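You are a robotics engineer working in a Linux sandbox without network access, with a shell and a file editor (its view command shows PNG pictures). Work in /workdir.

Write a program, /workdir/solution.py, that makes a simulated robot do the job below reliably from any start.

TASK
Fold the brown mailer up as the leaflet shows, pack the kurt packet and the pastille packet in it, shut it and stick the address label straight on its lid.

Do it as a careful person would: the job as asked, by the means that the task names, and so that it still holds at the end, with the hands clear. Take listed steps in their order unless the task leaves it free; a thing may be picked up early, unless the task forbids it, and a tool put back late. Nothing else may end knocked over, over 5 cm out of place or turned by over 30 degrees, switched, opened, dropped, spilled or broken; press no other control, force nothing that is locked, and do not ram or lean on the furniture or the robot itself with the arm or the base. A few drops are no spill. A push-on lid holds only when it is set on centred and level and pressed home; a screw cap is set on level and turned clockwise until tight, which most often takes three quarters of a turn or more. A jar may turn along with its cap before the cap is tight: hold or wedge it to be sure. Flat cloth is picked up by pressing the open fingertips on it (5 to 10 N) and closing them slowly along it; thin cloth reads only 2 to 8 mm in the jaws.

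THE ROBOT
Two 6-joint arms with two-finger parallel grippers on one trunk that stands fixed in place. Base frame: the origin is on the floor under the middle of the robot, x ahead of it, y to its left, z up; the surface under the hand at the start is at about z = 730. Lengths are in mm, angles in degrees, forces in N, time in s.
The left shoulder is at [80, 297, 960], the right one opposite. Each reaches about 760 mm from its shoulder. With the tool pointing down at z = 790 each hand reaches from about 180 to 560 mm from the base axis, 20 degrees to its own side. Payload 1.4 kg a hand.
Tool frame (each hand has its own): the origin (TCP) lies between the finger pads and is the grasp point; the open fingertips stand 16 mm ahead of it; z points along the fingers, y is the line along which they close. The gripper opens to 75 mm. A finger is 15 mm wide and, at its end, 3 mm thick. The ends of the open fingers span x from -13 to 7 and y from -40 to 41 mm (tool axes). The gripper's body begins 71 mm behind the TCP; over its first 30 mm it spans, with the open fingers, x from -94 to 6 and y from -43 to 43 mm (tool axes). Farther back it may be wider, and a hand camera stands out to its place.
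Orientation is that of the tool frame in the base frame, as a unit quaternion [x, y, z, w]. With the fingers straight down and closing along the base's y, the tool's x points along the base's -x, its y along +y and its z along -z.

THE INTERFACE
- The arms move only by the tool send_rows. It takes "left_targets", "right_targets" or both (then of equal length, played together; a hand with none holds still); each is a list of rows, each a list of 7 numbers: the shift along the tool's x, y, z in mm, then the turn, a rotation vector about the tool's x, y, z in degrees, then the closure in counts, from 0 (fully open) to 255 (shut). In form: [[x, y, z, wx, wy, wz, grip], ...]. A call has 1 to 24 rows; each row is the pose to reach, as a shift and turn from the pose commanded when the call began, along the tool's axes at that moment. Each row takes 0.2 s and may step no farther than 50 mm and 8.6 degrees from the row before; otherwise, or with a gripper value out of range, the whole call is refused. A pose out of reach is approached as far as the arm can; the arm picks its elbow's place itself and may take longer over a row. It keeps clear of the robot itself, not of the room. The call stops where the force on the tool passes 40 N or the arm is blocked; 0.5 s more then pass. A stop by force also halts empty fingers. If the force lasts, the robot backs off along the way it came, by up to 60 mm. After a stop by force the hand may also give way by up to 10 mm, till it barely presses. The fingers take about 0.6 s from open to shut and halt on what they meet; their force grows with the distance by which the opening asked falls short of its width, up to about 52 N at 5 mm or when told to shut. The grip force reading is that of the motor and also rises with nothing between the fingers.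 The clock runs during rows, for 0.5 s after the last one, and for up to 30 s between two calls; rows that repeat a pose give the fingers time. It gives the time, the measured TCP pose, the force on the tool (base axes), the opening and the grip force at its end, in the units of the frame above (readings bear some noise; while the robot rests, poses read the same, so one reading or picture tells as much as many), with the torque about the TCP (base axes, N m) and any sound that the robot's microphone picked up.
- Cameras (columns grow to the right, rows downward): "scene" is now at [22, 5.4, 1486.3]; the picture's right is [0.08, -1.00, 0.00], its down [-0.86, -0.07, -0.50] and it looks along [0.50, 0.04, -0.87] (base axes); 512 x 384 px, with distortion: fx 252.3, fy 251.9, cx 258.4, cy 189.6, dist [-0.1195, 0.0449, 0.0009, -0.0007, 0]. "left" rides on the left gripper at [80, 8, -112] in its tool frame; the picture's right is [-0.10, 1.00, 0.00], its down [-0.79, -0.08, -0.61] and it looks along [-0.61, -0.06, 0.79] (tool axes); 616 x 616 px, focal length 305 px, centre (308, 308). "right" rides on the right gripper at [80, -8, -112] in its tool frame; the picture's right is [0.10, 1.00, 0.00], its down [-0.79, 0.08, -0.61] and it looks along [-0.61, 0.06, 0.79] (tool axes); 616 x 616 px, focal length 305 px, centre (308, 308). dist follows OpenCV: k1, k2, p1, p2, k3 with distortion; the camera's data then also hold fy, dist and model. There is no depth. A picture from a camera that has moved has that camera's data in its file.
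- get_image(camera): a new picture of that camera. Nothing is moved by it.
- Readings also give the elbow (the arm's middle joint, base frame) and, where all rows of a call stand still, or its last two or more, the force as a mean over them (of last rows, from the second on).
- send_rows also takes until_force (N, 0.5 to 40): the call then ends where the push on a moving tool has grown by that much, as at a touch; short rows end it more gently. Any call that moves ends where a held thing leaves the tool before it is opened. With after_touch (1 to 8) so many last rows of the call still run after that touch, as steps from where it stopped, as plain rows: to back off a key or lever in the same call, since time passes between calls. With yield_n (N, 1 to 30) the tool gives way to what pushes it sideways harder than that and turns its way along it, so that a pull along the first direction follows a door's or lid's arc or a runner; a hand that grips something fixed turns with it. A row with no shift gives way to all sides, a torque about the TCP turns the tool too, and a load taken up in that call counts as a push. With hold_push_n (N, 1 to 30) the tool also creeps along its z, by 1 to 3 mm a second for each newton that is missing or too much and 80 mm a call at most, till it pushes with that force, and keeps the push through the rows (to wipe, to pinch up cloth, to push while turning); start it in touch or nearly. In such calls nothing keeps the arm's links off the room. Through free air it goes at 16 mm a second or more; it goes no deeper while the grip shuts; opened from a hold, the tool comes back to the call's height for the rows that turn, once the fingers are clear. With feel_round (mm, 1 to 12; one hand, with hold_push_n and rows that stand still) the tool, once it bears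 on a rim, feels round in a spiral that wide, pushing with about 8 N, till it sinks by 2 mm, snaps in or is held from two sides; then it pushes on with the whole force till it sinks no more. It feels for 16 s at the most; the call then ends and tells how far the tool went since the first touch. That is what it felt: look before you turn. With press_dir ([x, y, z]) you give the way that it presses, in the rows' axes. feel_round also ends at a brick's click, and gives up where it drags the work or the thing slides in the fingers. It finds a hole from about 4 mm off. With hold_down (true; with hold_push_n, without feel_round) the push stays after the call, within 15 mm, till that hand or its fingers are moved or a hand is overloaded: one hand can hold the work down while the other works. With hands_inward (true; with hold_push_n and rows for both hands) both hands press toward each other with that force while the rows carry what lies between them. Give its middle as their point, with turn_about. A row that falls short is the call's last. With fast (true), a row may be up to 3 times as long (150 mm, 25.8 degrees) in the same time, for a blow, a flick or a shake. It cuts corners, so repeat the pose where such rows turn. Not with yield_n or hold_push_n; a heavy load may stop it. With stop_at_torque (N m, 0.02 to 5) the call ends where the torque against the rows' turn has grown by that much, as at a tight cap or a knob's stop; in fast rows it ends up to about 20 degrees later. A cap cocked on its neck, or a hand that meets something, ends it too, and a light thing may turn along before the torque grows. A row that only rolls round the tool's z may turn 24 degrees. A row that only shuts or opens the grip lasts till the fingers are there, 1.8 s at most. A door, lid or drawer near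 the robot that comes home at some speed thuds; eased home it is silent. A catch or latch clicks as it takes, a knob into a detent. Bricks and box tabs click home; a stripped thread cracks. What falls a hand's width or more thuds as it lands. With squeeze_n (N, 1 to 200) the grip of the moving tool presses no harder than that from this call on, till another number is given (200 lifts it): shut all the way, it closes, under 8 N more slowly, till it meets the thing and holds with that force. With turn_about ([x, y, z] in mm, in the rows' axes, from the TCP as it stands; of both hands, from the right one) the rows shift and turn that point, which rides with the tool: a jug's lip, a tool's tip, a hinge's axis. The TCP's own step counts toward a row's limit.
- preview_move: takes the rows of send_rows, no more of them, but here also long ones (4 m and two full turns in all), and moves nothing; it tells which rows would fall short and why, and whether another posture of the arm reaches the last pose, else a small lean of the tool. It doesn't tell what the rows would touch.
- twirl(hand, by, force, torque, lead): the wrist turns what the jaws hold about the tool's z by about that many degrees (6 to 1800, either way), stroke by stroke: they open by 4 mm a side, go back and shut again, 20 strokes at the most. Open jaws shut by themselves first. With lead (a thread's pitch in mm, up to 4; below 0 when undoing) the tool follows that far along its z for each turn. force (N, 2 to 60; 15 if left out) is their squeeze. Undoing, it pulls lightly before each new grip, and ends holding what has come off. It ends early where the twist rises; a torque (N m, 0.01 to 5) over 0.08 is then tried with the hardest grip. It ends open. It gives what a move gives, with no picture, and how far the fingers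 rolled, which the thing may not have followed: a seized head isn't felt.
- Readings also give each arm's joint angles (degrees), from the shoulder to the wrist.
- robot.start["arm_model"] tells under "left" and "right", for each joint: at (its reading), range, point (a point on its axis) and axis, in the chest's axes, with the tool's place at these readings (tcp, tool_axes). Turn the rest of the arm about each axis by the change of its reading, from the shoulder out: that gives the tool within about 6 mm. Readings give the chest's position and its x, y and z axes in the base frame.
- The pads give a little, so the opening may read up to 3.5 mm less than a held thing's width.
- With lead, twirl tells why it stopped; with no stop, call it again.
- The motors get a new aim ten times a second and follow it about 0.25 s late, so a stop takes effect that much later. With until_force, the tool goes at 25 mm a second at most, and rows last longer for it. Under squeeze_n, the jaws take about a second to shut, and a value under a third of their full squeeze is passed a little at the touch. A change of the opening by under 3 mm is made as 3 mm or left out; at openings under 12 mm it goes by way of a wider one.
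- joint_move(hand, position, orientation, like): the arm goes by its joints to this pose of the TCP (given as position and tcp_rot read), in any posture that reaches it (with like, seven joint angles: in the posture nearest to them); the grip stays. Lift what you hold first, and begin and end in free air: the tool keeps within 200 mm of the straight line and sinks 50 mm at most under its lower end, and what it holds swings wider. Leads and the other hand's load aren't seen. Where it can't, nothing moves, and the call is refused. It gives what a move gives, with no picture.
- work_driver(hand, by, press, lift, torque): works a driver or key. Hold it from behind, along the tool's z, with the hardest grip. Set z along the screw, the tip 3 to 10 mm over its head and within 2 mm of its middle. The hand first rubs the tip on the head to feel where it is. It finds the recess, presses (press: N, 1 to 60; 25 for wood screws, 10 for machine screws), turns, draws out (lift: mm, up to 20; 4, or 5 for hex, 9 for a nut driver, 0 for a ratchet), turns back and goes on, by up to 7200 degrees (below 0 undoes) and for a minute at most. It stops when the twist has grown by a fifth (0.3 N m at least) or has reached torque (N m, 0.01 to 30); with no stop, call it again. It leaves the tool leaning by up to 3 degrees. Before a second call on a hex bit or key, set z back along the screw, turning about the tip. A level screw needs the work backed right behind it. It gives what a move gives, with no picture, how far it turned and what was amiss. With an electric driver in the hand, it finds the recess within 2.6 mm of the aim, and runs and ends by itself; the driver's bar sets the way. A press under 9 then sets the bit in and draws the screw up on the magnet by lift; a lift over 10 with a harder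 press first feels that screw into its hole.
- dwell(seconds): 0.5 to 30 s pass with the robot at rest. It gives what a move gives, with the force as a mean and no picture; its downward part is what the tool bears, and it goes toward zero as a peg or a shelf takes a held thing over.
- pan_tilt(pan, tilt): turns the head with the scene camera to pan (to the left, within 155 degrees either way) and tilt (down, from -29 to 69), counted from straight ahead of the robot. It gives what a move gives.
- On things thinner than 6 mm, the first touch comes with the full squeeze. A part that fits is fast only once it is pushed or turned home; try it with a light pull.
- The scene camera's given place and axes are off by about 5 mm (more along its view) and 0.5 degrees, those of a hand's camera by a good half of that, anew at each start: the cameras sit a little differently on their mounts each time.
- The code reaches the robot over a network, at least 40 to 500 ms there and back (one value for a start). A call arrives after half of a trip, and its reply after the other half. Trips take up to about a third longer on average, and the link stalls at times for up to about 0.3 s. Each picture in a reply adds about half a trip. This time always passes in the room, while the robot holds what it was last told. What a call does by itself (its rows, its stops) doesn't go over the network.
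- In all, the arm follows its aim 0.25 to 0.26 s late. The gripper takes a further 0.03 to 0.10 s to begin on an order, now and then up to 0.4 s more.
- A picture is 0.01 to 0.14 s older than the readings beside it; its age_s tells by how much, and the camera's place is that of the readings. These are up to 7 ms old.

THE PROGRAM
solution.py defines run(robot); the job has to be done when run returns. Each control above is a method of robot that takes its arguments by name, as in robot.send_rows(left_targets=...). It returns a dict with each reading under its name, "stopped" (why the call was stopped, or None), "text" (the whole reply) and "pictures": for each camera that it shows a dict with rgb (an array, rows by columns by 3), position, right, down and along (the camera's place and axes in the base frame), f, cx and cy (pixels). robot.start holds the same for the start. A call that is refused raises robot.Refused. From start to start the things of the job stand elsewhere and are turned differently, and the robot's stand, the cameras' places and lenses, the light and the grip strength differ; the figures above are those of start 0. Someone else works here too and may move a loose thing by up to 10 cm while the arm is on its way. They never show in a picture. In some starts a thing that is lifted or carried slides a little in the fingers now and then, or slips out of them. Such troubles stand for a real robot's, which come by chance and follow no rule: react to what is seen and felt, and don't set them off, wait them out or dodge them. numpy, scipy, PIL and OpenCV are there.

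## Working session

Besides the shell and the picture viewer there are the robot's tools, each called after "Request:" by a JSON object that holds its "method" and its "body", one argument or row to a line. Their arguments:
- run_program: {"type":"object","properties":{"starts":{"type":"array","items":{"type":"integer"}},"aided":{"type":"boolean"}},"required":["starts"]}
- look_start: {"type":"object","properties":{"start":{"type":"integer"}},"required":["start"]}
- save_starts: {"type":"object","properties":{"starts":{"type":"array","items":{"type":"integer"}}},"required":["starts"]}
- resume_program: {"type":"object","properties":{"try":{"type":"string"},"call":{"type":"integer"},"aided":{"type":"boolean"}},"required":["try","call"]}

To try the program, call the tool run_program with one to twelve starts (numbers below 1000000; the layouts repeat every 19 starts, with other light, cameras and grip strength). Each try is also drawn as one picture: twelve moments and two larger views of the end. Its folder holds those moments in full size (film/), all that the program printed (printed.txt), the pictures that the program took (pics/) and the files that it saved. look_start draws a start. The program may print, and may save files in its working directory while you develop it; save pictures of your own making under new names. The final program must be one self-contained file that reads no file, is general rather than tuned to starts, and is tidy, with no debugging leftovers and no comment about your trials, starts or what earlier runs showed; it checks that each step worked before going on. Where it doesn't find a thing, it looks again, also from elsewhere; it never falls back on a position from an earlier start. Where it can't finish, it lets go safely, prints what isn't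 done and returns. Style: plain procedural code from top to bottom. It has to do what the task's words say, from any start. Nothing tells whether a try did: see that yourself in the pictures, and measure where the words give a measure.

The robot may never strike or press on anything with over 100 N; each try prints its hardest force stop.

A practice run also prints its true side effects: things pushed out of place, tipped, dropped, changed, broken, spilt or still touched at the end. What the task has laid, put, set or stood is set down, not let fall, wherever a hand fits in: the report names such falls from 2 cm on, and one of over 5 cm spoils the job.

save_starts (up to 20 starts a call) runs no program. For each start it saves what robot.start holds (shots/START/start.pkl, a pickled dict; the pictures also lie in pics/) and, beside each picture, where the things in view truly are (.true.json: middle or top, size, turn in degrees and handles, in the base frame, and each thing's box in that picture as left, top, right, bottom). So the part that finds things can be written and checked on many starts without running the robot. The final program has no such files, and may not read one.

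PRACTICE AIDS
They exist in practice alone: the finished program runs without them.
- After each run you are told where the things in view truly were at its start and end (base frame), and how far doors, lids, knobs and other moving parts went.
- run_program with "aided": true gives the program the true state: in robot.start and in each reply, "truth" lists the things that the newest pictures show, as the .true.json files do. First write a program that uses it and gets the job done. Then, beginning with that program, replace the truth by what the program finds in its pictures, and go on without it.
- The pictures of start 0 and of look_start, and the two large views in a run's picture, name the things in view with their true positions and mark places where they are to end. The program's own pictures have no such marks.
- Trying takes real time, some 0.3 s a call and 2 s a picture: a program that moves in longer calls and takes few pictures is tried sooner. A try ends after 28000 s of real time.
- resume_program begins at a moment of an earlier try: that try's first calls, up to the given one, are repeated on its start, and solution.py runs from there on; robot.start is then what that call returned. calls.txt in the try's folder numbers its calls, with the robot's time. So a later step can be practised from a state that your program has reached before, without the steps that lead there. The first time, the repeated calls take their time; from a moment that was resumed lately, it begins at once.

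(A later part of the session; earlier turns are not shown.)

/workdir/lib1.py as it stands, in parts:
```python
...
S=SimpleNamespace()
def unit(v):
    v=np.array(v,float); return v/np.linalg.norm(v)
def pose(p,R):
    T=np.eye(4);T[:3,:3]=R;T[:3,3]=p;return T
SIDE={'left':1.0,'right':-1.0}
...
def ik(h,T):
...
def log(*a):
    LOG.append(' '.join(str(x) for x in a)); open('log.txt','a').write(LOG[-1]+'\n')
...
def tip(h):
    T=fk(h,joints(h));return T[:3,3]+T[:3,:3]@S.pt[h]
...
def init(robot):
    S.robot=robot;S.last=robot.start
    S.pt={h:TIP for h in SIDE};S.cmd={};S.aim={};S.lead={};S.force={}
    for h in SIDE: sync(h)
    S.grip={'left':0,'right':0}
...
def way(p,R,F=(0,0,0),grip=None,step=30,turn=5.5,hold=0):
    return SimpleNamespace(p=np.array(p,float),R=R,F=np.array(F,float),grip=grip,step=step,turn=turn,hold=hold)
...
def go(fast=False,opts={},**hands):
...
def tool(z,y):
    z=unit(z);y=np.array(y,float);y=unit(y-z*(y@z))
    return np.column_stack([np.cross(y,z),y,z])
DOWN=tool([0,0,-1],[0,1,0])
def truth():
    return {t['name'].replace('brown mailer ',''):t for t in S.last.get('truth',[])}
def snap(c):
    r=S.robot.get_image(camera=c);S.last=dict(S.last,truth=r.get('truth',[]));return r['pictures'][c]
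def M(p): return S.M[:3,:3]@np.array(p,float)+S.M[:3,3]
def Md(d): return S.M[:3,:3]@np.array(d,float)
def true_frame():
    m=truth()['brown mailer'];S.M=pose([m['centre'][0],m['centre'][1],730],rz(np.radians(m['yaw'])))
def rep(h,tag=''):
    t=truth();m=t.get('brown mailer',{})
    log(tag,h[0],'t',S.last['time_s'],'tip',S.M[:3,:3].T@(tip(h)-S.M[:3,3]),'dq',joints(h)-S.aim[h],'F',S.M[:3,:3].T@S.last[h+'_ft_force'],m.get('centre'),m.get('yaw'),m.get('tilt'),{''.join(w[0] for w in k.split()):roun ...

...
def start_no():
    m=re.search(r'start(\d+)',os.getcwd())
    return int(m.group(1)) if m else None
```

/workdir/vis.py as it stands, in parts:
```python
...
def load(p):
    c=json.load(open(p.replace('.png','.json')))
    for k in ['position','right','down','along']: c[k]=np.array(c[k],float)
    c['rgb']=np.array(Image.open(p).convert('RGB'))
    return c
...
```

View /workdir/v/m.png

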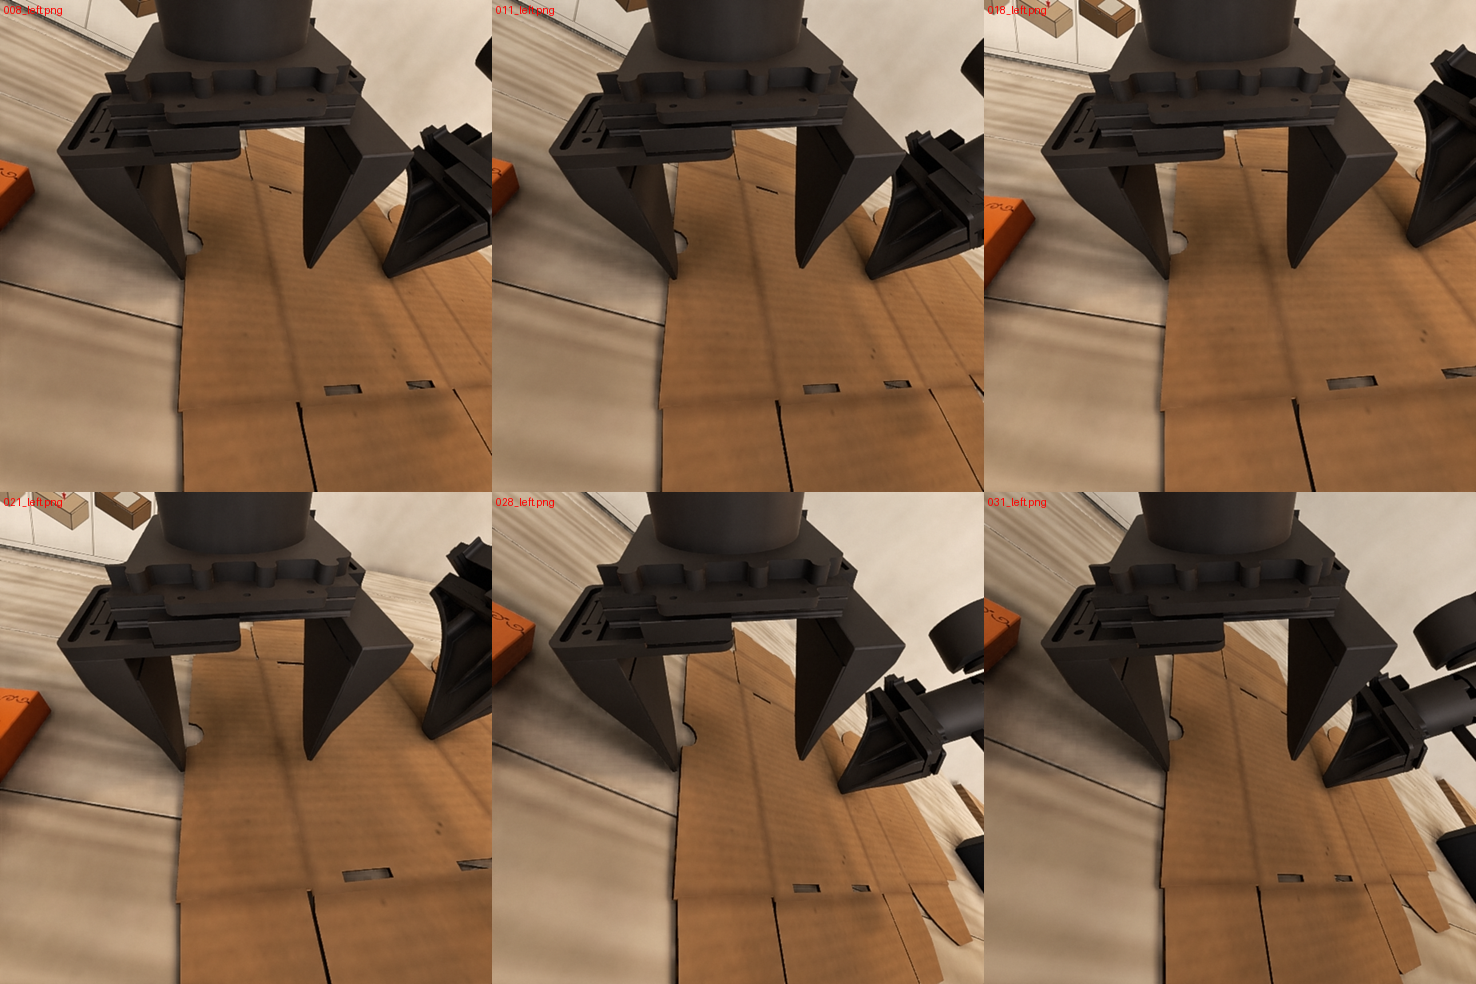

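View /workdir/start0/pics/000_scene.png

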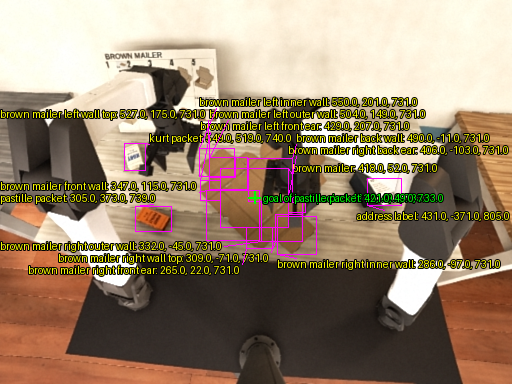

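```bash
cd /workdir && cat > exp.py <<'EOF'
def lean_tool(h,d,lean,p,f=None):
    d=np.array(d,float);a=np.radians(lean)
    Rs=[tool(Md(-d*np.sin(a)+[0,0,-np.cos(a)]),Md(d*np.cos(a)-np.array([0,0,np.sin(a)]))*g) for g in(1,-1)]
    k=int(abs(ik(h,pose(p,Rs[1]))[5])<abs(ik(h,pose(p,Rs[0]))[5])) if f is None else int(f<0)
    return Rs[k],(1,-1)[k]
def angle(names):
    t=truth();return sum(t[n]['now'] for n in names if n in t)
def trial(h,hinge,d,L,lean,fn,names,angles,follow):
    log('TRIAL',lean,fn)
    hinge=np.array(hinge,float);d=np.array(d,float);up=np.array([0,0,1.])
    R,f=lean_tool(h,d,lean,M(hinge+d*L));S.pt[h]=np.array([4,37.5*f,16])
    go(**{h:[way(M(hinge+d*(L+10)+up*40),R,grip=0),way(M(hinge+d*(L+10)+up*10),R,step=15),way(M(hinge+d*(L+10)+up*-6),R,step=5,hold=1)]});rep(h,'down')
    z=tip(h)[2]-730
    go(**{h:[way(M(hinge+d*(L-8)+up*(z-3)),R,F=Md(-2*d),step=4,hold=1)]});rep(h,'in')
    p=S.M[:3,:3].T@(tip(h)-S.M[:3,3]);L2=(p-hinge)@d
    def arc(a,**k):
        r=np.radians(a);u=d*np.cos(r)+up*np.sin(r)
        return way(M(hinge+(L2-3)*u+up*z),lean_tool(h,d,lean+min(35,follow*a),None,f)[0],F=Md(-fn*u),**k)
    go(**{h:[arc(-2/L*57,hold=1)]});rep(h,'press')
    for dz in (5,15):
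        go(**{h:[arc(np.degrees(dz/L),step=2.5)]});rep(h,'lift %d'%dz)
    if angle(names)<2:
        go(**{h:way(M(hinge+d*(L+10)+up*40),R)});return False
    a0=np.degrees(15/L)
    for a1 in angles:
        go(**{h:[arc(a) for a in np.linspace(a0,a1,int((a1-a0)/4)+2)[1:]]});rep(h,'arc %d'%a1);a0=a1
    snap(h);rep(h,'pic')
    w=arc(a0);r=np.radians(a0)
    go(**{h:[way(w.p+Md(d*np.cos(r)+up*np.sin(r))*25,w.R)]});rep(h,'off')
    S.last=S.robot.dwell(seconds=3);rep(h,'dwell');snap('scene');rep(h,'pic')
    return True
def run(robot):
    init(robot);true_frame();n=start_no()
    if n%19==4: h,o,hinge,d,L,names,angles,pin='right','left',[98,0,0],[1,0,0],129.3+2,['right outer wall','right inner wall','right wall top'],[15,30,45,60],[-40,0]
    else: h,o,hinge,d,L,names,angles,pin='left','right',[30,-64,0],[0,-1,0],62.3,['front wall'],[25,40,60,80],[20,55]
    Ro,_=lean_tool(o,-np.array(d),15 if n%19==4 else 5,M(pin+[0]))
    go(**{o:way(M(pin+[60]),Ro,grip=255),h:way(M(np.array(hinge)+np.array(d)*(L+20)+[0,0,120]),DOWN)})
    go(**{o:[way(M(pin+[15]),Ro),way(M(pin+[-3]),Ro,step=5)]});rep(o,'touch')
    go(**{o:way(M(pin+[-3]),Ro,F=[0,0,-12],hold=1)});rep(o,'pin')
    V={0:[(8,4,0),(3,6,0),(8,8,0)],1:[(3,6,.5),(10,6,.5),(15,8,.5)]}[(n//19)%2]
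    for lean,fn,follow in V:
        if trial(h,hinge,d,L,lean,fn,names,angles,follow): break
EOF
cat lib1.py exp.py > solution.py
```

```text
(no output)
```

Request:
{"method": "run_program", "body": {
  "starts": [4,23,12,31],
  "aided": true
}}

```text
start 4: the program ran to its end; ended at 25 s after 16 calls; force stops 0; side effects: kp box is still touched; picture: runs/010_start4/film.png
truly, at the start (base frame, mm): brown mailer middle [339.0, 92.0, 731.0], turned -81.0 degrees; kurt packet middle [417.0, 338.0, 740.0], turned -174.0 degrees; brown mailer inside top [343.0, 93.0, 733.0], turned -81.0 degrees; pastille packet middle [569.0, 345.0, 739.0], turned -27.0 degrees; address label middle [384.0, -403.0, 805.0], turned -77.0 degrees; brown mailer right front ear middle [265.0, -44.0, 731.0], turned to -0.0 degrees (shut 90.0, open 0.0); brown mailer left back ear middle [413.0, 229.0, 731.0], turned to 0.0 degrees (shut 90.0, open 0.0); brown mailer left inner wall middle [308.0, 289.0, 731.0], turned to 0.0 degrees (shut 90.0, open 0.0); brown mailer left wall top middle [313.0, 255.0, 731.0], turned to 0.0 degrees (shut 90.0, open 0.0); brown mailer left outer wall middle [319.0, 221.0, 731.0], turned to 0.0 degrees (shut 90.0, open 0.0); brown mailer right outer wall middle [359.0, -36.0, 731.0], turned to 0.0 degrees (shut 90.0, open 0.0); brown mailer front wall middle [245.0, 78.0, 731.0], turned to 0.0 degrees (shut 90.0, open 0.0); brown mailer right wall top middle [365.0, -70.0, 731.0], turned to 0.0 degrees (shut 90.0, open 0.0); brown mailer right inner wall middle [370.0, -104.0, 731.0], turned to 0.0 degrees (shut 90.0, open 0.0); brown mailer left lid wing middle [510.0, 231.0, 731.0], turned to 0.0 degrees (shut 90.0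, open 0.0); brown mailer left front ear middle [227.0, 200.0, 731.0], turned to -0.0 degrees (shut 90.0, open 0.0)
truly, at the end (base frame, mm): brown mailer middle [339.0, 92.0, 731.0], turned -81.0 degrees; kurt packet middle [417.0, 338.0, 740.0], turned -174.0 degrees; brown mailer inside top [343.0, 93.0, 733.0], turned -81.0 degrees; pastille packet middle [569.0, 345.0, 739.0], turned -27.0 degrees; brown mailer left outer wall middle [319.0, 221.0, 731.0], turned to 0.0 degrees (shut 90.0, open 0.0); brown mailer back wall middle [433.0, 107.0, 731.0], turned to 0.0 degrees (shut 90.0, open 0.0); brown mailer front wall middle [245.0, 77.0, 731.0], turned to 0.0 degrees (shut 90.0, open 0.0); brown mailer left wall top middle [313.0, 255.0, 732.0], turned to -0.0 degrees (shut 90.0, open 0.0); brown mailer left back ear middle [413.0, 229.0, 731.0], turned to 0.0 degrees (shut 90.0, open 0.0); brown mailer left front ear middle [227.0, 200.0, 732.0], turned to 0.0 degrees (shut 90.0, open 0.0); brown mailer right outer wall middle [359.0, -36.0, 732.0], turned to 0.9 degrees (shut 90.0, open 0.0); brown mailer left inner wall middle [308.0, 289.0, 732.0], turned to -0.0 degrees (shut 90.0, open 0.0); brown mailer right wall top middle [365.0, -71.0, 732.0], turned to -0.8 degrees (shut 90.0, open 0.0); brown mailer right inner wall middle [370.0, -104.0, 732.0], turned to -0.9 degrees (shut 90.0, open 0.0); brown mailer right front ear middle [265.0, -44.0, 732.0], turned to 0.0 degrees (shut 90.0, open 0.0); brown mailer right back ear middle [451.0, -15.0, 732.0], turned to 0.0 degrees (shut 90.0, open 0.0)
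truly, parts that move: brown mailer right front ear turns from 90 (shut) to 0 (open) degrees: -0 at the start, -0 to -0 on the way, 0 at the end; brown mailer left back ear turns from 90 (shut) to 0 (open) degrees: 0 at the start, 0 to 0 on the way, 0 at the end; brown mailer left inner wall turns from 90 (shut) to 0 (open) degrees: 0 at the start, 0 to 0 on the way, -0 at the end; brown mailer left wall top turns from 90 (shut) to 0 (open) degrees: 0 at the start, 0 to 0 on the way, -0 at the end; brown mailer left outer wall turns from 90 (shut) to 0 (open) degrees: 0 at the start, 0 to 0 on the way, 0 at the end; brown mailer right outer wall turns from 90 (shut) to 0 (open) degrees: 0 at the start, 0 to 6.1 on the way, 0.9 at the end; brown mailer front wall turns from 90 (shut) to 0 (open) degrees: 0 at the start, 0 to 0 on the way, 0 at the end; brown mailer right wall top turns from 90 (shut) to 0 (open) degrees: 0 at the start, -0.8 to 6.6 on the way, -0.8 at the end

start 23: the program ran to its end; ended at 24 s after 16 calls; force stops 0; side effects: kp box is still touched; picture: runs/010_start23/film.png
truly, at the start (base frame, mm): brown mailer middle [339.0, 92.0, 731.0], turned -81.0 degrees; kurt packet middle [417.0, 338.0, 740.0], turned -174.0 degrees; brown mailer inside top [343.0, 93.0, 733.0], turned -81.0 degrees; pastille packet middle [569.0, 345.0, 739.0], turned -27.0 degrees; address label middle [384.0, -403.0, 805.0], turned -77.0 degrees; brown mailer right front ear middle [265.0, -44.0, 731.0], turned to -0.0 degrees (shut 90.0, open 0.0); brown mailer right outer wall middle [359.0, -36.0, 731.0], turned to 0.0 degrees (shut 90.0, open 0.0); brown mailer left outer wall middle [319.0, 221.0, 731.0], turned to 0.0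 degrees (shut 90.0, open 0.0); brown mailer right wall top middle [365.0, -70.0, 731.0], turned to 0.0 degrees (shut 90.0, open 0.0); brown mailer left wall top middle [313.0, 255.0, 731.0], turned to 0.0 degrees (shut 90.0, open 0.0); brown mailer left inner wall middle [308.0, 289.0, 731.0], turned to 0.0 degrees (shut 90.0, open 0.0); brown mailer right inner wall middle [370.0, -104.0, 731.0], turned to 0.0 degrees (shut 90.0, open 0.0); brown mailer front wall middle [245.0, 78.0, 731.0], turned to 0.0 degrees (shut 90.0, open 0.0); brown mailer left back ear middle [413.0, 229.0, 731.0], turned to 0.0 degrees (shut 90.0, open 0.0); brown mailer left front ear middle [227.0, 200.0, 731.0], turned to -0.0 degrees (shut 90.0, open 0.0); brown mailer right back ear middle [451.0, -15.0, 731.0], turned to 0.0 degrees (shut 90.0, open 0.0)
truly, at the end (base frame, mm): brown mailer middle [339.0, 92.0, 731.0], turned -81.0 degrees; kurt packet middle [417.0, 338.0, 740.0], turned -174.0 degrees; brown mailer inside top [343.0, 93.0, 733.0], turned -81.0 degrees; pastille packet middle [569.0, 345.0, 739.0], turned -27.0 degrees; address label middle [384.0, -403.0, 805.0], turned -77.0 degrees; brown mailer left outer wall middle [319.0, 221.0, 731.0], turned to 0.0 degrees (shut 90.0, open 0.0); brown mailer front wall middle [245.0, 77.0, 731.0], turned to 0.0 degrees (shut 90.0, open 0.0); brown mailer back wall middle [433.0, 107.0, 731.0], turned to 0.0 degrees (shut 90.0, open 0.0); brown mailer left wall top middle [313.0, 255.0, 732.0], turned to -0.0 degrees (shut 90.0, open 0.0); brown mailer left front ear middle [227.0, 200.0, 732.0], turned to 0.0 degrees (shut 90.0, open 0.0); brown mailer left back ear middle [413.0, 229.0, 731.0], turned to 0.0 degrees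 (shut 90.0, open 0.0); brown mailer left inner wall middle [308.0, 289.0, 732.0], turned to -0.0 degrees (shut 90.0, open 0.0); brown mailer right wall top middle [365.0, -71.0, 732.0], turned to 3.9 degrees (shut 90.0, open 0.0); brown mailer right outer wall middle [359.0, -36.0, 731.0], turned to 0.0 degrees (shut 90.0, open 0.0); brown mailer right inner wall middle [370.0, -104.0, 733.0], turned to -1.6 degrees (shut 90.0, open 0.0); brown mailer right front ear middle [265.0, -44.0, 732.0], turned to 0.0 degrees (shut 90.0, open 0.0)
truly, parts that move: brown mailer right front ear turns from 90 (shut) to 0 (open) degrees: -0 at the start, -0 to -0 on the way, 0 at the end; brown mailer right outer wall turns from 90 (shut) to 0 (open) degrees: 0 at the start, 0 to 13.6 on the way, 0 at the end; brown mailer left outer wall turns from 90 (shut) to 0 (open) degrees: 0 at the start, 0 to 0 on the way, 0 at the end; brown mailer right wall top turns from 90 (shut) to 0 (open) degrees: 0 at the start, 0 to 18 on the way, 3.9 at the end; brown mailer left wall top turns from 90 (shut) to 0 (open) degrees: 0 at the start, 0 to 0 on the way, -0 at the end; brown mailer left inner wall turns from 90 (shut) to 0 (open) degrees: 0 at the start, 0 to 0 on the way, -0 at the end; brown mailer right inner wall turns from 90 (shut) to 0 (open) degrees: 0 at the start, -1.6 to 14.3 on the way, -1.6 at the end; brown mailer front wall turns from 90 (shut) to 0 (open) degrees: 0 at the start, 0 to 0 on the way, 0 at the end

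start 12: the program ran to its end; ended at 36 s after 21 calls; force stops 0; side effects: kp box back is still touched; picture: runs/010_start12/film.png
truly, at the start (base frame, mm): brown mailer middle [427.0, 150.0, 731.0], turned -168.0 degrees; kurt packet middle [365.0, 518.0, 740.0], turned 108.0 degrees; brown mailer inside top [428.0, 146.0, 733.0], turned -168.0 degrees; pastille packet middle [348.0, 385.0, 739.0], turned -83.0 degrees; address label middle [418.0, -325.0, 805.0], turned -64.0 degrees; brown mailer right back ear middle [326.0, 31.0, 731.0], turned to 0.0 degrees (shut 90.0, open 0.0); brown mailer right lid wing middle [360.0, -60.0, 731.0], turned to 0.0 degrees (shut 90.0, open 0.0); brown mailer right inner wall middle [233.0, 107.0, 731.0], turned to 0.0 degrees (shut 90.0, open 0.0); brown mailer right wall top middle [266.0, 115.0, 731.0], turned to 0.0 degrees (shut 90.0, open 0.0); brown mailer right outer wall middle [300.0, 122.0, 731.0], turned to 0.0 degrees (shut 90.0, open 0.0); brown mailer right front ear middle [286.0, 216.0, 731.0], turned to -0.0 degrees (shut 90.0, open 0.0); brown mailer back wall middle [448.0, 56.0, 731.0], turned to -0.0 degrees (shut 90.0, open 0.0); brown mailer lid middle [467.0, -36.0, 731.0], turned to -0.0 degrees (shut 90.0, open 0.0); brown mailer front wall middle [407.0, 243.0, 731.0], turned to 0.0 degrees (shut 90.0, open 0.0); brown mailer tuck flap middle [487.0, -124.0, 731.0], turned to -0.0 degrees (shut 90.0, open 0.0); brown mailer left front ear middle [528.0, 268.0, 731.0], turned to -0.0 degrees (shut 90.0, open 0.0)
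truly, at the end (base frame, mm): brown mailer middle [428.0, 147.0, 732.0], turned -168.0 degrees; kurt packet middle [365.0, 518.0, 740.0], turned 108.0 degrees; brown mailer inside top [429.0, 143.0, 733.0], turned -168.0 degrees; pastille packet middle [348.0, 385.0, 739.0], turned -83.0 degrees; address label middle [418.0, -325.0, 805.0], turned -64.0 degrees; brown mailer back wall middle [448.0, 53.0, 731.0], turned to 0.0 degrees (shut 90.0, open 0.0); brown mailer front wall middle [409.0, 240.0, 732.0], turned to 1.0 degrees (shut 90.0, open 0.0); brown mailer right back ear middle [327.0, 29.0, 732.0], turned to 0.0 degrees (shut 90.0, open 0.0); brown mailer right front ear middle [288.0, 214.0, 732.0], turned to -0.0 degrees (shut 90.0, open 0.0); brown mailer right outer wall middle [301.0, 120.0, 732.0], turned to 0.4 degrees (shut 90.0, open 0.0); brown mailer lid middle [467.0, -39.0, 732.0], turned to 0.0 degrees (shut 90.0, open 0.0); brown mailer right lid wing middle [360.0, -63.0, 732.0], turned to 0.0 degrees (shut 90.0, open 0.0); brown mailer right wall top middle [267.0, 113.0, 732.0], turned to -0.0 degrees (shut 90.0, open 0.0); brown mailer left front ear middle [530.0, 265.0, 732.0], turned to -0.0 degrees (shut 90.0, open 0.0); brown mailer left back ear middle [569.0, 80.0, 732.0], turned to 0.0 degrees (shut 90.0, open 0.0); brown mailer right inner wall middle [234.0, 106.0, 732.0], turned to -0.0 degrees (shut 90.0, open 0.0)
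truly, parts that move: brown mailer right back ear turns from 90 (shut) to 0 (open) degrees: 0 at the start, 0 to 0 on the way, 0 at the end; brown mailer right lid wing turns from 90 (shut) to 0 (open) degrees: 0 at the start, 0 to 0 on the way, 0 at the end; brown mailer right inner wall turns from 90 (shut) to 0 (open) degrees: 0 at the start, 0 to 0 on the way, -0 at the end; brown mailer right wall top turns from 90 (shut) to 0 (open) degrees: 0 at the start, 0 to 0 on the way, -0 at the end; brown mailer right outer wall turns from 90 (shut) to 0 (open) degrees: 0 at the start, 0 to 0.4 on the way, 0.4 at the end; brown mailer right front ear turns from 90 (shut) to 0 (open) degrees: -0 at the start, -0 to -0 on the way, -0 at the end; brown mailer back wall turns from 90 (shut) to 0 (open) degrees: -0 at the start, -0 to 2.6 on the way, 0 at the end; brown mailer lid turns from 90 (shut) to 0 (open) degrees: -0 at the start, -0 to 0.1 on the way, 0 at the end

start 31: the program ran to its end; ended at 32 s after 21 calls; force stops 0; side effects: kp box back is still touched; picture: runs/010_start31/film.png
truly, at the start (base frame, mm): brown mailer middle [427.0, 150.0, 731.0], turned -168.0 degrees; kurt packet middle [365.0, 518.0, 740.0], turned 108.0 degrees; brown mailer inside top [428.0, 146.0, 733.0], turned -168.0 degrees; pastille packet middle [348.0, 385.0, 739.0], turned -83.0 degrees; address label middle [418.0, -325.0, 805.0], turned -64.0 degrees; brown mailer right front ear middle [286.0, 216.0, 731.0], turned to -0.0 degrees (shut 90.0, open 0.0); brown mailer right back ear middle [326.0, 31.0, 731.0], turned to 0.0 degrees (shut 90.0, open 0.0); brown mailer right inner wall middle [233.0, 107.0, 731.0], turned to 0.0 degrees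 (shut 90.0, open 0.0); brown mailer right wall top middle [266.0, 115.0, 731.0], turned to 0.0 degrees (shut 90.0, open 0.0); brown mailer right outer wall middle [300.0, 122.0, 731.0], turned to 0.0 degrees (shut 90.0, open 0.0); brown mailer right lid wing middle [360.0, -60.0, 731.0], turned to 0.0 degrees (shut 90.0, open 0.0); brown mailer front wall middle [407.0, 243.0, 731.0], turned to 0.0 degrees (shut 90.0, open 0.0); brown mailer back wall middle [448.0, 56.0, 731.0], turned to -0.0 degrees (shut 90.0, open 0.0); brown mailer lid middle [467.0, -36.0, 731.0], turned to -0.0 degrees (shut 90.0, open 0.0); brown mailer left front ear middle [528.0, 268.0, 731.0], turned to -0.0 degrees (shut 90.0, open 0.0); brown mailer tuck flap middle [487.0, -124.0, 731.0], turned to -0.0 degrees (shut 90.0, open 0.0)
truly, at the end (base frame, mm): brown mailer middle [427.0, 149.0, 732.0], turned -168.0 degrees; kurt packet middle [365.0, 518.0, 740.0], turned 108.0 degrees; brown mailer inside top [428.0, 145.0, 733.0], turned -168.0 degrees; pastille packet middle [348.0, 385.0, 739.0], turned -83.0 degrees; address label middle [418.0, -325.0, 805.0], turned -64.0 degrees; brown mailer back wall middle [448.0, 56.0, 731.0], turned to 0.0 degrees (shut 90.0, open 0.0); brown mailer front wall middle [407.0, 242.0, 732.0], turned to 0.9 degrees (shut 90.0, open 0.0); brown mailer right back ear middle [327.0, 31.0, 732.0], turned to 0.0 degrees (shut 90.0, open 0.0); brown mailer right outer wall middle [300.0, 122.0, 732.0], turned to 0.4 degrees (shut 90.0, open 0.0); brown mailer right front ear middle [287.0, 215.0, 732.0], turned to -0.1 degrees (shut 90.0, open 0.0); brown mailer lid middle [467.0, -36.0, 732.0], turned to 0.1 degrees (shut 90.0, open 0.0); brown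 mailer right lid wing middle [360.0, -61.0, 732.0], turned to 0.0 degrees (shut 90.0, open 0.0); brown mailer right wall top middle [266.0, 114.0, 732.0], turned to -0.0 degrees (shut 90.0, open 0.0); brown mailer left front ear middle [528.0, 267.0, 732.0], turned to -0.1 degrees (shut 90.0, open 0.0); brown mailer right inner wall middle [233.0, 107.0, 732.0], turned to -0.0 degrees (shut 90.0, open 0.0); brown mailer left outer wall middle [554.0, 177.0, 732.0], turned to 0.3 degrees (shut 90.0, open 0.0)
truly, parts that move: brown mailer right front ear turns from 90 (shut) to 0 (open) degrees: -0 at the start, -0.1 to -0 on the way, -0.1 at the end; brown mailer right back ear turns from 90 (shut) to 0 (open) degrees: 0 at the start, 0 to 0 on the way, 0 at the end; brown mailer right inner wall turns from 90 (shut) to 0 (open) degrees: 0 at the start, 0 to 0 on the way, -0 at the end; brown mailer right wall top turns from 90 (shut) to 0 (open) degrees: 0 at the start, 0 to 0 on the way, -0 at the end; brown mailer right outer wall turns from 90 (shut) to 0 (open) degrees: 0 at the start, 0 to 0.5 on the way, 0.4 at the end; brown mailer right lid wing turns from 90 (shut) to 0 (open) degrees: 0 at the start, 0 to 0 on the way, 0 at the end; brown mailer front wall turns from 90 (shut) to 0 (open) degrees: 0 at the start, 0 to 1.1 on the way, 0.9 at the end; brown mailer back wall turns from 90 (shut) to 0 (open) degrees: -0 at the start, -0 to 2.5 on the way, 0 at the end
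```

```bash
cd /workdir && for s in 4 23 12 31; do echo == $s; cat runs/010_start$s/log.txt; done
```

```text
== 4
touch l t 4.0 tip [-38.7  -3.2   2.4] dq [ 0.4 -1.1  0.3  1.  -0.   0.4] F [-2.  -0.5  9.6] [339.0, 92.0, 731.0] -81.0 0 {}
pin l t 5.1 tip [-40.6  -3.2   0.9] dq [ 0.2 -0.9  0.4  0.9  0.2  0.4] F [-2.4 -0.  21.2] [339.0, 92.0, 731.0] -81.0 0 {}
TRIAL 8 4
down r t 7.8 tip [238.7  -0.8   0.5] dq [ 0.1 -1.1  0.2  0.8 -0.  -0.2] F [-0.4  0.6  9.3] [339.0, 92.0, 731.0] -81.0 0 {}
in r t 9.7 tip [230.8  -1.5   1.1] dq [-0.7 -0.5  0.1  1.4  1.2 -0.6] F [ 9.  -7.4  3.7] [339.0, 92.0, 731.0] -81.0 0 {}
press r t 11.0 tip [231.   -1.3   1.1] dq [ 0.1 -0.3 -0.1  0.9  0.9 -0.3] F [ 0.2  8.1 -1.6] [339.0, 92.0, 731.0] -81.0 0 {}
lift 5 r t 12.3 tip [230.8  -0.6   1.3] dq [-0.   0.6  0.  -0.2  0.7 -0.4] F [ 2.9  3.7 -3.7] [339.0, 92.0, 731.0] -81.0 0 {}
lift 15 r t 13.8 tip [230.6  -0.8  10.3] dq [-0.1  0.6  0.4 -0.6  0.6 -0.5] F [ 4.5 -0.9 -4.4] [339.0, 92.0, 731.0] -81.0 0 {'riw': 1, 'rwt': 1, 'row': 3}
arc 15 r t 15.2 tip [227.2  -0.4  29.2] dq [-0.2  0.7  0.1 -0.3  0.6 -0.4] F [ 5.7 -0.3 -3.8] [339.0, 92.0, 731.0] -81.0 0 {'riw': 6, 'rwt': 7, 'row': 6}
arc 30 r t 16.7 tip [193.5   0.4  59. ] dq [ 1.1  0.7  0.3 -2.5 -2.4  1. ] F [ 0.7 -0.4 -4.4] [339.0, 92.0, 731.0] -81.0 0 {}
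arc 45 r t 18.2 tip [175.2  -0.9  82.3] dq [ 0.7  1.   0.7 -2.7 -2.6  0.7] F [ 1.5 -0.8 -4.7] [339.0, 92.0, 731.0] -81.0 0 {}
arc 60 r t 19.8 tip [152.3  -0.1 105.4] dq [ 0.7  0.7  0.6 -2.2 -1.3  0.8] F [  4.7 -10.2  -0.9] [339.0, 92.0, 731.0] -81.0 0 {}
pic r t 19.8 tip [152.3  -0.1 105.4] dq [ 0.7  0.7  0.6 -2.2 -1.3  0.8] F [  4.7 -10.2  -0.9] [339.0, 92.0, 731.0] -81.0 0 {}
off r t 21.2 tip [177.2  -0.2 131.6] dq [-0.2  0.2  0.3 -0.3  0.   0.1] F [ 0.6 -1.8 -3.7] [339.0, 92.0, 731.0] -81.0 0 {}
dwell r t 25.0 tip [178.7  -0.6 135. ] dq [-0.3 -0.1  0.   0.4  0.  -0.4] F [-0.1 -1.  -2.3] [339.0, 92.0, 731.0] -81.0 0 {}
pic r t 25.0 tip [178.7  -0.6 135. ] dq [-0.3 -0.1  0.   0.4  0.  -0.4] F [-0.1 -1.  -2.3] [339.0, 92.0, 731.0] -81.0 0 {}
== 23
touch l t 4.0 tip [-39.7  -4.7   2.3] dq [ 0.3 -1.2  0.6  1.  -0.1  0.6] F [-2.6 -1.5 11.7] [339.0, 92.0, 731.0] -81.0 0 {}
pin l t 5.0 tip [-41.   -4.2   1.1] dq [ 0.1 -1.   0.6  0.9 -0.   0.5] F [-2.8  0.  21.1] [339.0, 92.0, 731.0] -81.0 0 {}
TRIAL 3 6
down r t 7.8 tip [236.7   0.7   0.9] dq [ 0.4 -0.9 -0.2  0.9 -0.2 -0.6] F [0.8 0.8 8.7] [339.0, 92.0, 731.0] -81.0 0 {}
in r t 9.7 tip [231.1   0.5   1.9] dq [-0.8 -0.3 -0.2  1.3  1.1 -0.8] F [10.1 -6.5  3.3] [339.0, 92.0, 731.0] -81.0 0 {}
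press r t 10.7 tip [230.8   0.2   1.8] dq [-0.1 -0.  -0.6  1.1  0.6 -0.1] F [ 1.7  8.7 -1. ] [339.0, 92.0, 731.0] -81.0 0 {}
lift 5 r t 12.2 tip [230.7   0.3   2.7] dq [ 0.1  0.5  0.1 -0.3  0.9 -0.4] F [ 2.3  9.2 -4.1] [339.0, 92.0, 731.0] -81.0 0 {}
lift 15 r t 13.8 tip [230.5  -0.1  12. ] dq [ 0.1  0.6  0.  -0.2  0.9 -0.4] F [ 2.6  8.5 -2.5] [339.0, 92.0, 731.0] -81.0 0 {'riw': 2, 'rwt': 2, 'row': 3}
arc 15 r t 15.1 tip [226.   -0.1  30.1] dq [ 0.2  0.6  0.2 -0.5  1.  -0.4] F [ 2.2  6.4 -2.4] [339.0, 92.0, 731.0] -81.0 0 {'riw': 8, 'rwt': 9, 'row': 5}
arc 30 r t 16.6 tip [210.1   0.   61. ] dq [ 0.2  0.5  0.4 -0.9  0.1 -0.3] F [ 2.7  0.8 -3.7] [339.0, 92.0, 731.0] -81.0 0 {'riw': 14, 'rwt': 18, 'row': 14}
arc 45 r t 18.0 tip [179.   -0.3  86.4] dq [ 0.4  1.3  0.1 -1.8 -2.4  0.7] F [-0.6  0.4 -4.5] [339.0, 92.0, 731.0] -81.0 0 {'rwt': 4, 'riw': -2}
arc 60 r t 19.5 tip [157.3  -0.7  99.7] dq [ 0.8  1.8  0.6 -2.3 -0.1  0.3] F [ 0.2  1.9 -3.9] [339.0, 92.0, 731.0] -81.0 0 {'rwt': 4, 'riw': -2}
pic r t 19.5 tip [157.3  -0.7  99.7] dq [ 0.8  1.8  0.6 -2.3 -0.1  0.3] F [ 0.2  1.9 -3.9] [339.0, 92.0, 731.0] -81.0 0 {'rwt': 4, 'riw': -2}
off r t 20.6 tip [176.4   4.1 132.3] dq [-0.3 -0.3  1.  -2.1  0.1  0.3] F [ 0.9 -1.7 -2.5] [339.0, 92.0, 731.0] -81.0 0 {'rwt': 4, 'riw': -2}
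dwell r t 24.2 tip [178.4  -0.3 134.1] dq [-0.4 -0.5  0.9 -0.7  0.  -0.3] F [-0.5 -1.9 -2.9] [339.0, 92.0, 731.0] -81.0 0 {'rwt': 4, 'riw': -2}
pic r t 24.2 tip [178.4  -0.3 134.1] dq [-0.4 -0.5  0.9 -0.7  0.  -0.3] F [-0.5 -1.9 -2.9] [339.0, 92.0, 731.0] -81.0 0 {'rwt': 4, 'riw': -2}
== 12
OUT OF REACH right [418.9  92.  790. ] [43.4 81.  13.8 82.6 85.7 31.5]
OUT OF REACH right [418.9  92.  745. ] [43.4 85.7 13.8 77.9 85.7 31.5]
OUT OF REACH right [418.9  92.  727. ] [43.4 87.6 13.8 76.  85.7 31.5]
touch r t 4.2 tip [42.4 68.1  4.6] dq [-0.1 -2.3  2.8 -0.2 -0.4 -0.6] F [-1.1 -0.8  3.1] [427.0, 150.0, 731.0] -168.0 0 {}
OUT OF REACH right [418.9  92.  727. ] [43.4 87.6 13.8 76.  85.7 31.5]
pin r t 5.4 tip [42.3 69.6  2.3] dq [-0.2 -1.7  2.1  0.1 -0.3 -0.7] F [ 3.5 -0.1 15.6] [427.0, 150.0, 732.0] -168.0 0 {}
TRIAL 8 4
down l t 8.3 tip [  31.5 -134.6   -0.7] dq [ 0.2 -1.   0.2  0.7 -0.1  0.6] F [ 0.1 -1.8  8.1] [427.0, 150.0, 732.0] -168.0 0 {}
in l t 10.4 tip [  32.6 -123.4   -0.6] dq [-0.4 -0.1 -0.5  1.9  0.5 -0.3] F [ 5.7 -7.3  3.4] [427.0, 150.0, 732.0] -168.0 0 {}
press l t 11.6 tip [  32.2 -123.5   -0.1] dq [-0.2  0.1 -0.6  1.7  0.4  0. ] F [-2.4 -2.9 -1.6] [427.0, 150.0, 732.0] -168.0 0 {}
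lift 5 l t 13.1 tip [  32.  -123.4    2.8] dq [-0.2  0.5 -0.5  0.9  0.4  0. ] F [-2.3 -2.9 -4.1] [427.0, 150.0, 732.0] -168.0 1 {}
lift 15 l t 14.7 tip [  32.3 -122.     9.2] dq [-0.2  0.7 -0.   0.2  0.3 -0.1] F [-1.6 -6.3 -4.8] [427.0, 149.0, 734.0] -168.0 3 {'bw': 3}
TRIAL 3 6
down l t 18.4 tip [  31.7 -137.6   -1. ] dq [-0.  -0.9  0.3  0.8  0.2  0.2] F [ 0.2 -2.2  8.2] [427.0, 150.0, 731.0] -168.0 0 {}
in l t 20.4 tip [  30.2 -123.7    0.9] dq [-0.4 -0.6 -0.1  1.2  0.9 -0.1] F [ 5.2 -7.3  5.1] [427.0, 150.0, 731.0] -168.0 0 {'fw': 1}
press l t 21.7 tip [  30.7 -123.3    1.1] dq [-0.  -0.4 -0.3  1.1  0.7  0.1] F [-3.1 -2.   0.2] [427.0, 150.0, 731.0] -168.0 0 {'fw': 1}
lift 5 l t 23.2 tip [  29.9 -123.1    1.3] dq [-0.   0.5 -0.2  0.   0.7  0.1] F [-2.1 -3.3 -5.1] [427.0, 149.0, 732.0] -168.0 0 {'fw': 1}
lift 15 l t 24.8 tip [  29.7 -122.     6.7] dq [-0.2  1.   0.1 -0.8  0.6  0. ] F [-0.4 -6.5 -4.5] [427.0, 149.0, 733.0] -168.0 2 {'fw': 1, 'bw': 2}
TRIAL 8 8
down l t 28.5 tip [  30.4 -137.6   -0.7] dq [-0.2 -0.9  0.   1.  -0.1 -0.5] F [-0.5 -0.1  8.8] [427.0, 149.0, 732.0] -168.0 0 {}
in l t 30.7 tip [  32.7 -123.1   -0.5] dq [-0.1 -0.5  0.1  1.2  1.   0. ] F [ 4.8 -5.6  3.9] [427.0, 149.0, 732.0] -168.0 0 {}
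press l t 31.9 tip [  32.7 -121.7    0. ] dq [ 0.2 -0.3 -0.   1.   0.6  0.3] F [ 0.4 -5.3 -0.4] [427.0, 149.0, 732.0] -168.0 0 {}
lift 5 l t 33.4 tip [  32.2 -120.9    0.3] dq [ 0.1  0.6  0.1 -0.2  0.4  0.3] F [ 0.8 -6.5 -4.4] [428.0, 149.0, 732.0] -168.0 0 {}
lift 15 l t 35.1 tip [  30.9 -118.8    6.5] dq [ 0.   1.1 -0.  -0.7  0.2  0.4] F [-0.2 -7.6 -4.8] [428.0, 147.0, 733.0] -168.0 2 {'bw': 2}
== 31
OUT OF REACH right [418.9  92.  790. ] [43.4 81.  13.8 82.6 85.7 31.5]
OUT OF REACH right [418.9  92.  745. ] [43.4 85.7 13.8 77.9 85.7 31.5]
OUT OF REACH right [418.9  92.  727. ] [43.4 87.6 13.8 76.  85.7 31.5]
touch r t 3.8 tip [41.4 67.5  4.7] dq [-0.2 -2.8  3.8 -1.  -0.7 -0.7] F [-2.7 -1.8  4.1] [427.0, 150.0, 731.0] -168.0 0 {}
OUT OF REACH right [418.9  92.  727. ] [43.4 87.6 13.8 76.  85.7 31.5]
pin r t 4.7 tip [42.1 67.6  2.3] dq [-0.2 -3.4  5.6 -2.1 -0.8 -0.7] F [-2.5 -1.5 14.7] [427.0, 150.0, 732.0] -168.0 0 {}
TRIAL 3 6
down l t 7.5 tip [  32.2 -136.    -1.5] dq [-0.  -0.9  0.4  0.6 -0.2  0.6] F [ 0.6 -3.   8.9] [427.0, 150.0, 731.0] -168.0 0 {}
in l t 9.3 tip [  31.7 -123.8   -0.6] dq [-0.9 -0.5 -0.   1.3 -0.3 -0.7] F [ 6.3 -8.7  5.1] [427.0, 150.0, 731.0] -168.0 0 {}
press l t 10.2 tip [  31.8 -122.9    0.2] dq [-0.5 -0.3 -0.3  1.4 -0.7 -0.5] F [  5.6 -10.6   4.7] [427.0, 150.0, 731.0] -168.0 0 {'fw': 1}
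lift 5 l t 11.6 tip [  31.5 -123.1   -0.5] dq [-0.1  0.8 -0.1  0.   0.4 -0.2] F [-7.  -2.3 -2.3] [427.0, 150.0, 732.0] -168.0 0 {}
lift 15 l t 13.2 tip [  31.  -122.8    6.2] dq [ 0.   0.7  0.6 -1.   0.9 -0.4] F [-6.  -2.  -3.9] [427.0, 149.0, 734.0] -168.0 2 {'bw': 2}
TRIAL 10 6
down l t 16.7 tip [  31.6 -137.7   -0.8] dq [-0.2 -0.8 -0.   1.2 -0.1 -0.4] F [0.9 0.7 9.4] [427.0, 150.0, 732.0] -168.0 0 {'fw': 1}
in l t 18.5 tip [  34.  -125.7   -0.3] dq [-0.4 -0.5  0.   1.7  1.1  0.1] F [ 5.8 -6.5  5.6] [427.0, 150.0, 732.0] -168.0 0 {'fw': 1}
press l t 19.4 tip [  33.  -123.3   -0.1] dq [-0.2 -0.3 -0.1  1.  -0.3  0.5] F [ 3.8 -4.5  0.1] [427.0, 150.0, 732.0] -168.0 0 {'fw': 1}
lift 5 l t 20.8 tip [  33.4 -122.9    0.7] dq [ 0.1  0.6  0.   0.2  0.  -0.1] F [-6.5 -1.5 -4. ] [427.0, 149.0, 732.0] -168.0 0 {}
lift 15 l t 22.4 tip [  33.7 -122.1    8.5] dq [ 0.2  0.6  0.4 -0.4  0.4 -0.1] F [-8.5 -1.4 -4. ] [427.0, 149.0, 734.0] -168.0 2 {'bw': 2}
TRIAL 15 8
down l t 25.6 tip [  33.  -138.5   -0.5] dq [-0.2 -1.4  0.8  0.7 -0.1 -0.4] F [ 4.6 -0.1 10.5] [427.0, 149.0, 732.0] -168.0 0 {}
in l t 27.3 tip [  33.4 -124.9   -0.1] dq [-0.3 -0.5 -0.1  1.7  1.4  0.3] F [ 5.3 -5.8  3.8] [427.0, 149.0, 732.0] -168.0 0 {}
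press l t 28.3 tip [  32.8 -121.7    0.8] dq [ 0.  -0.4 -0.1  1.  -0.   0.7] F [ 5.6 -7.7  0.6] [427.0, 149.0, 732.0] -168.0 0 {}
lift 5 l t 29.6 tip [  32.9 -121.4    1.9] dq [ 0.2  0.5 -0.   0.2  0.1  0.1] F [-7.  -3.8 -4.2] [427.0, 149.0, 732.0] -168.0 0 {}
lift 15 l t 31.2 tip [  32.8 -121.4    8.3] dq [ 0.4  0.7  0.2 -0.4  0.9  0.1] F [-6.7 -4.5 -3.3] [427.0, 149.0, 734.0] -168.0 2 {'bw': 2}
```

```bash
cd /workdir && python - <<'EOF'
import json,glob
for s in range(19):
    fs=glob.glob(f'shots/{s}/**/*scene*.true.json',recursive=True)
    t=json.load(open(fs[0]))
    t=t if isinstance(t,list) else t.get('things',t)
    d={x['name']:x for x in t}
    print(s,[(k[:8],[int(v) for v in d[k]['centre'][:2]],int(d[k]['yaw'])) for k in ['brown mailer','kurt packet','pastille packet','address label'] if k in d])
EOF
```

```text
0 [('brown ma', [418, 52], -132), ('kurt pac', [549, 519], 119), ('pastille', [305, 373], 162), ('address ', [431, -371], -67)]
1 [('brown ma', [367, 29], -131), ('kurt pac', [306, 308], -124), ('pastille', [486, 340], -49), ('address ', [361, -331], -74)]
2 [('brown ma', [423, -63], -121), ('kurt pac', [258, 208], -116), ('pastille', [389, 219], 174), ('address ', [325, -392], -61)]
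3 [('brown ma', [503, -78], 48), ('kurt pac', [394, 370], 1), ('pastille', [515, 479], -69), ('address ', [405, -359], -104)]
4 [('brown ma', [339, 92], -81), ('kurt pac', [417, 338], -174), ('pastille', [569, 345], -27), ('address ', [384, -403], -77)]
5 [('brown ma', [429, 91], -55), ('kurt pac', [376, 366], 24), ('pastille', [571, 498], 169), ('address ', [495, -280], -128)]
6 [('brown ma', [487, -114], -131), ('kurt pac', [380, 340], 95), ('pastille', [507, 196], 40), ('address ', [553, -481], -81)]
7 [('brown ma', [516, -15], 89), ('kurt pac', [331, 389], 134), ('pastille', [338, 219], -111), ('address ', [314, -317], -108)]
8 [('brown ma', [452, -290], 11), ('kurt pac', [418, 138], 93), ('pastille', [546, 114], 90), ('address ', [448, -530], -114)]
9 [('brown ma', [459, -32], 139), ('kurt pac', [446, 298], -68), ('pastille', [685, 240], 7), ('address ', [534, -424], -60)]
10 [('brown ma', [356, 103], -91), ('kurt pac', [402, 444], -34), ('pastille', [514, 293], 78), ('address ', [439, -247], -73)]
11 [('brown ma', [418, -147], -11), ('kurt pac', [328, 293], -153), ('pastille', [469, 277], 4), ('address ', [314, -393], -55)]
12 [('brown ma', [427, 150], -168), ('kurt pac', [365, 518], 108), ('pastille', [348, 385], -83), ('address ', [418, -325], -64)]
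13 [('brown ma', [391, -179], 32), ('kurt pac', [415, 165], 116), ('pastille', [408, 401], 174), ('address ', [277, -508], -86)]
14 [('brown ma', [331, -115], -107), ('kurt pac', [355, 296], 173), ('pastille', [527, 162], 154), ('address ', [358, -437], -60)]
15 [('brown ma', [391, -62], 131), ('kurt pac', [325, 248], 111), ('pastille', [374, 454], -32), ('address ', [295, -416], -111)]
16 [('brown ma', [424, 29], -109), ('kurt pac', [562, 293], 125), ('pastille', [414, 303], -20), ('address ', [301, -404], -74)]
17 [('brown ma', [356, -79], -56), ('kurt pac', [273, 404], 1), ('pastille', [418, 266], 55), ('address ', [298, -365], -120)]
18 [('brown ma', [443, 67], -123), ('kurt pac', [291, 396], -94), ('pastille', [337, 253], 94), ('address ', [480, -373], -71)]
```

```bash
cd /workdir && cat > exp.py <<'EOF'
UP=np.array([0,0,1.])
def lean_tool(h,d,lean,p,f=None):
    d=np.array(d,float);a=np.radians(lean)
    Rs=[tool(Md(-d*np.sin(a)+[0,0,-np.cos(a)]),Md(d*np.cos(a)-np.array([0,0,np.sin(a)]))*g) for g in(1,-1)]
    k=int(abs(ik(h,pose(p,Rs[1]))[5])<abs(ik(h,pose(p,Rs[0]))[5])) if f is None else int(f<0)
    return Rs[k],(1,-1)[k]
def natural(h,p,lean):
    r=unit([p[0]-60,p[1]-300*SIDE[h],0]);a=np.radians(lean)
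    return tool(r*np.sin(a)-UP*np.cos(a),np.cross(UP,r))
def angle(names):
    t=truth();return sum(t[n]['now'] for n in names if n in t)
def trial(h,hinge,d,L,lean,fn,names,first,angles,follow):
    log('TRIAL',lean,fn)
    hinge=np.array(hinge,float);d=np.array(d,float);up=UP
    R,f=lean_tool(h,d,lean,M(hinge+d*L));S.pt[h]=np.array([4,37.5*f,16])
    go(**{h:[way(M(hinge+d*(L+10)+up*40),R,grip=0),way(M(hinge+d*(L+10)+up*10),R,step=15),way(M(hinge+d*(L+10)+up*-6),R,step=5,hold=1)]});rep(h,'down')
    z=tip(h)[2]-730
    go(**{h:[way(M(hinge+d*(L-8)+up*(z-3)),R,F=Md(-2*d),step=4,hold=1)]});rep(h,'in')
    p=S.M[:3,:3].T@(tip(h)-S.M[:3,3]);L2=(p-hinge)@d
    def arc(a,r=L2-3,F=fn,**k):
        u=d*np.cos(np.radians(a))+up*np.sin(np.radians(a))
        return way(M(hinge+r*u+up*z),lean_tool(h,d,lean+np.clip(follow*a,0,25),None,f)[0],F=Md(-F*u),**k)
    go(**{h:[arc(-2/L*57,hold=1)]});rep(h,'press')
    a0=0
    for a1 in first:
        go(**{h:[arc(a) for a in np.linspace(a0,a1,int((a1-a0)/4)+2)[1:]]});rep(h,'arc %d'%a1);a0=a1
    go(**{h:[arc(a0,L+15,0)]});rep(h,'off')
    S.last=S.robot.dwell(seconds=3);rep(h,'dwell')
    if angle(names)<20: return
    a0=angle(names)-20
    go(**{h:[arc(a0,L+15,0),arc(a0,L-12,0)]})
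    for a1 in angles:
        go(**{h:[arc(a,L-12,0) for a in np.linspace(a0,a1,int((a1-a0)/10)+2)[1:]]});rep(h,'push %d'%a1)
        a0=a1-60
        go(**{h:[arc(a,L-12,0) for a in np.linspace(a1,a0,4)[1:]]});rep(h,'back')
    S.last=S.robot.dwell(seconds=10);rep(h,'dwell')
    snap(h)
def run(robot):
    init(robot);true_frame();n=start_no()
    h,o,hinge,d,L,names,pin='left','right',[-40,-64,0],[0,-1,0],62.3,['front wall'],[50,40]
    Ro=natural(o,M(pin+[0]),25)
    go(**{o:way(M(pin+[60]),Ro,grip=255),h:way(M(np.array(hinge)+np.array(d)*(L+20)+[0,0,120]),DOWN)})
    go(**{o:[way(M(pin+[15]),Ro),way(M(pin+[-3]),Ro,step=5)]});rep(o,'touch')
    go(**{o:way(M(pin+[-3]),Ro,F=[0,0,-12],hold=1)});rep(o,'pin')
    first,angles={0:([10,20,35,50,65],[90,110,130,150]),1:([15,30,45],[75,100,120,140])}[(n//19)%2]
    trial(h,hinge,d,L,6,6,names,first,angles,0.4)
EOF
cat lib1.py exp.py > solution.py
```

```text
(no output)
```

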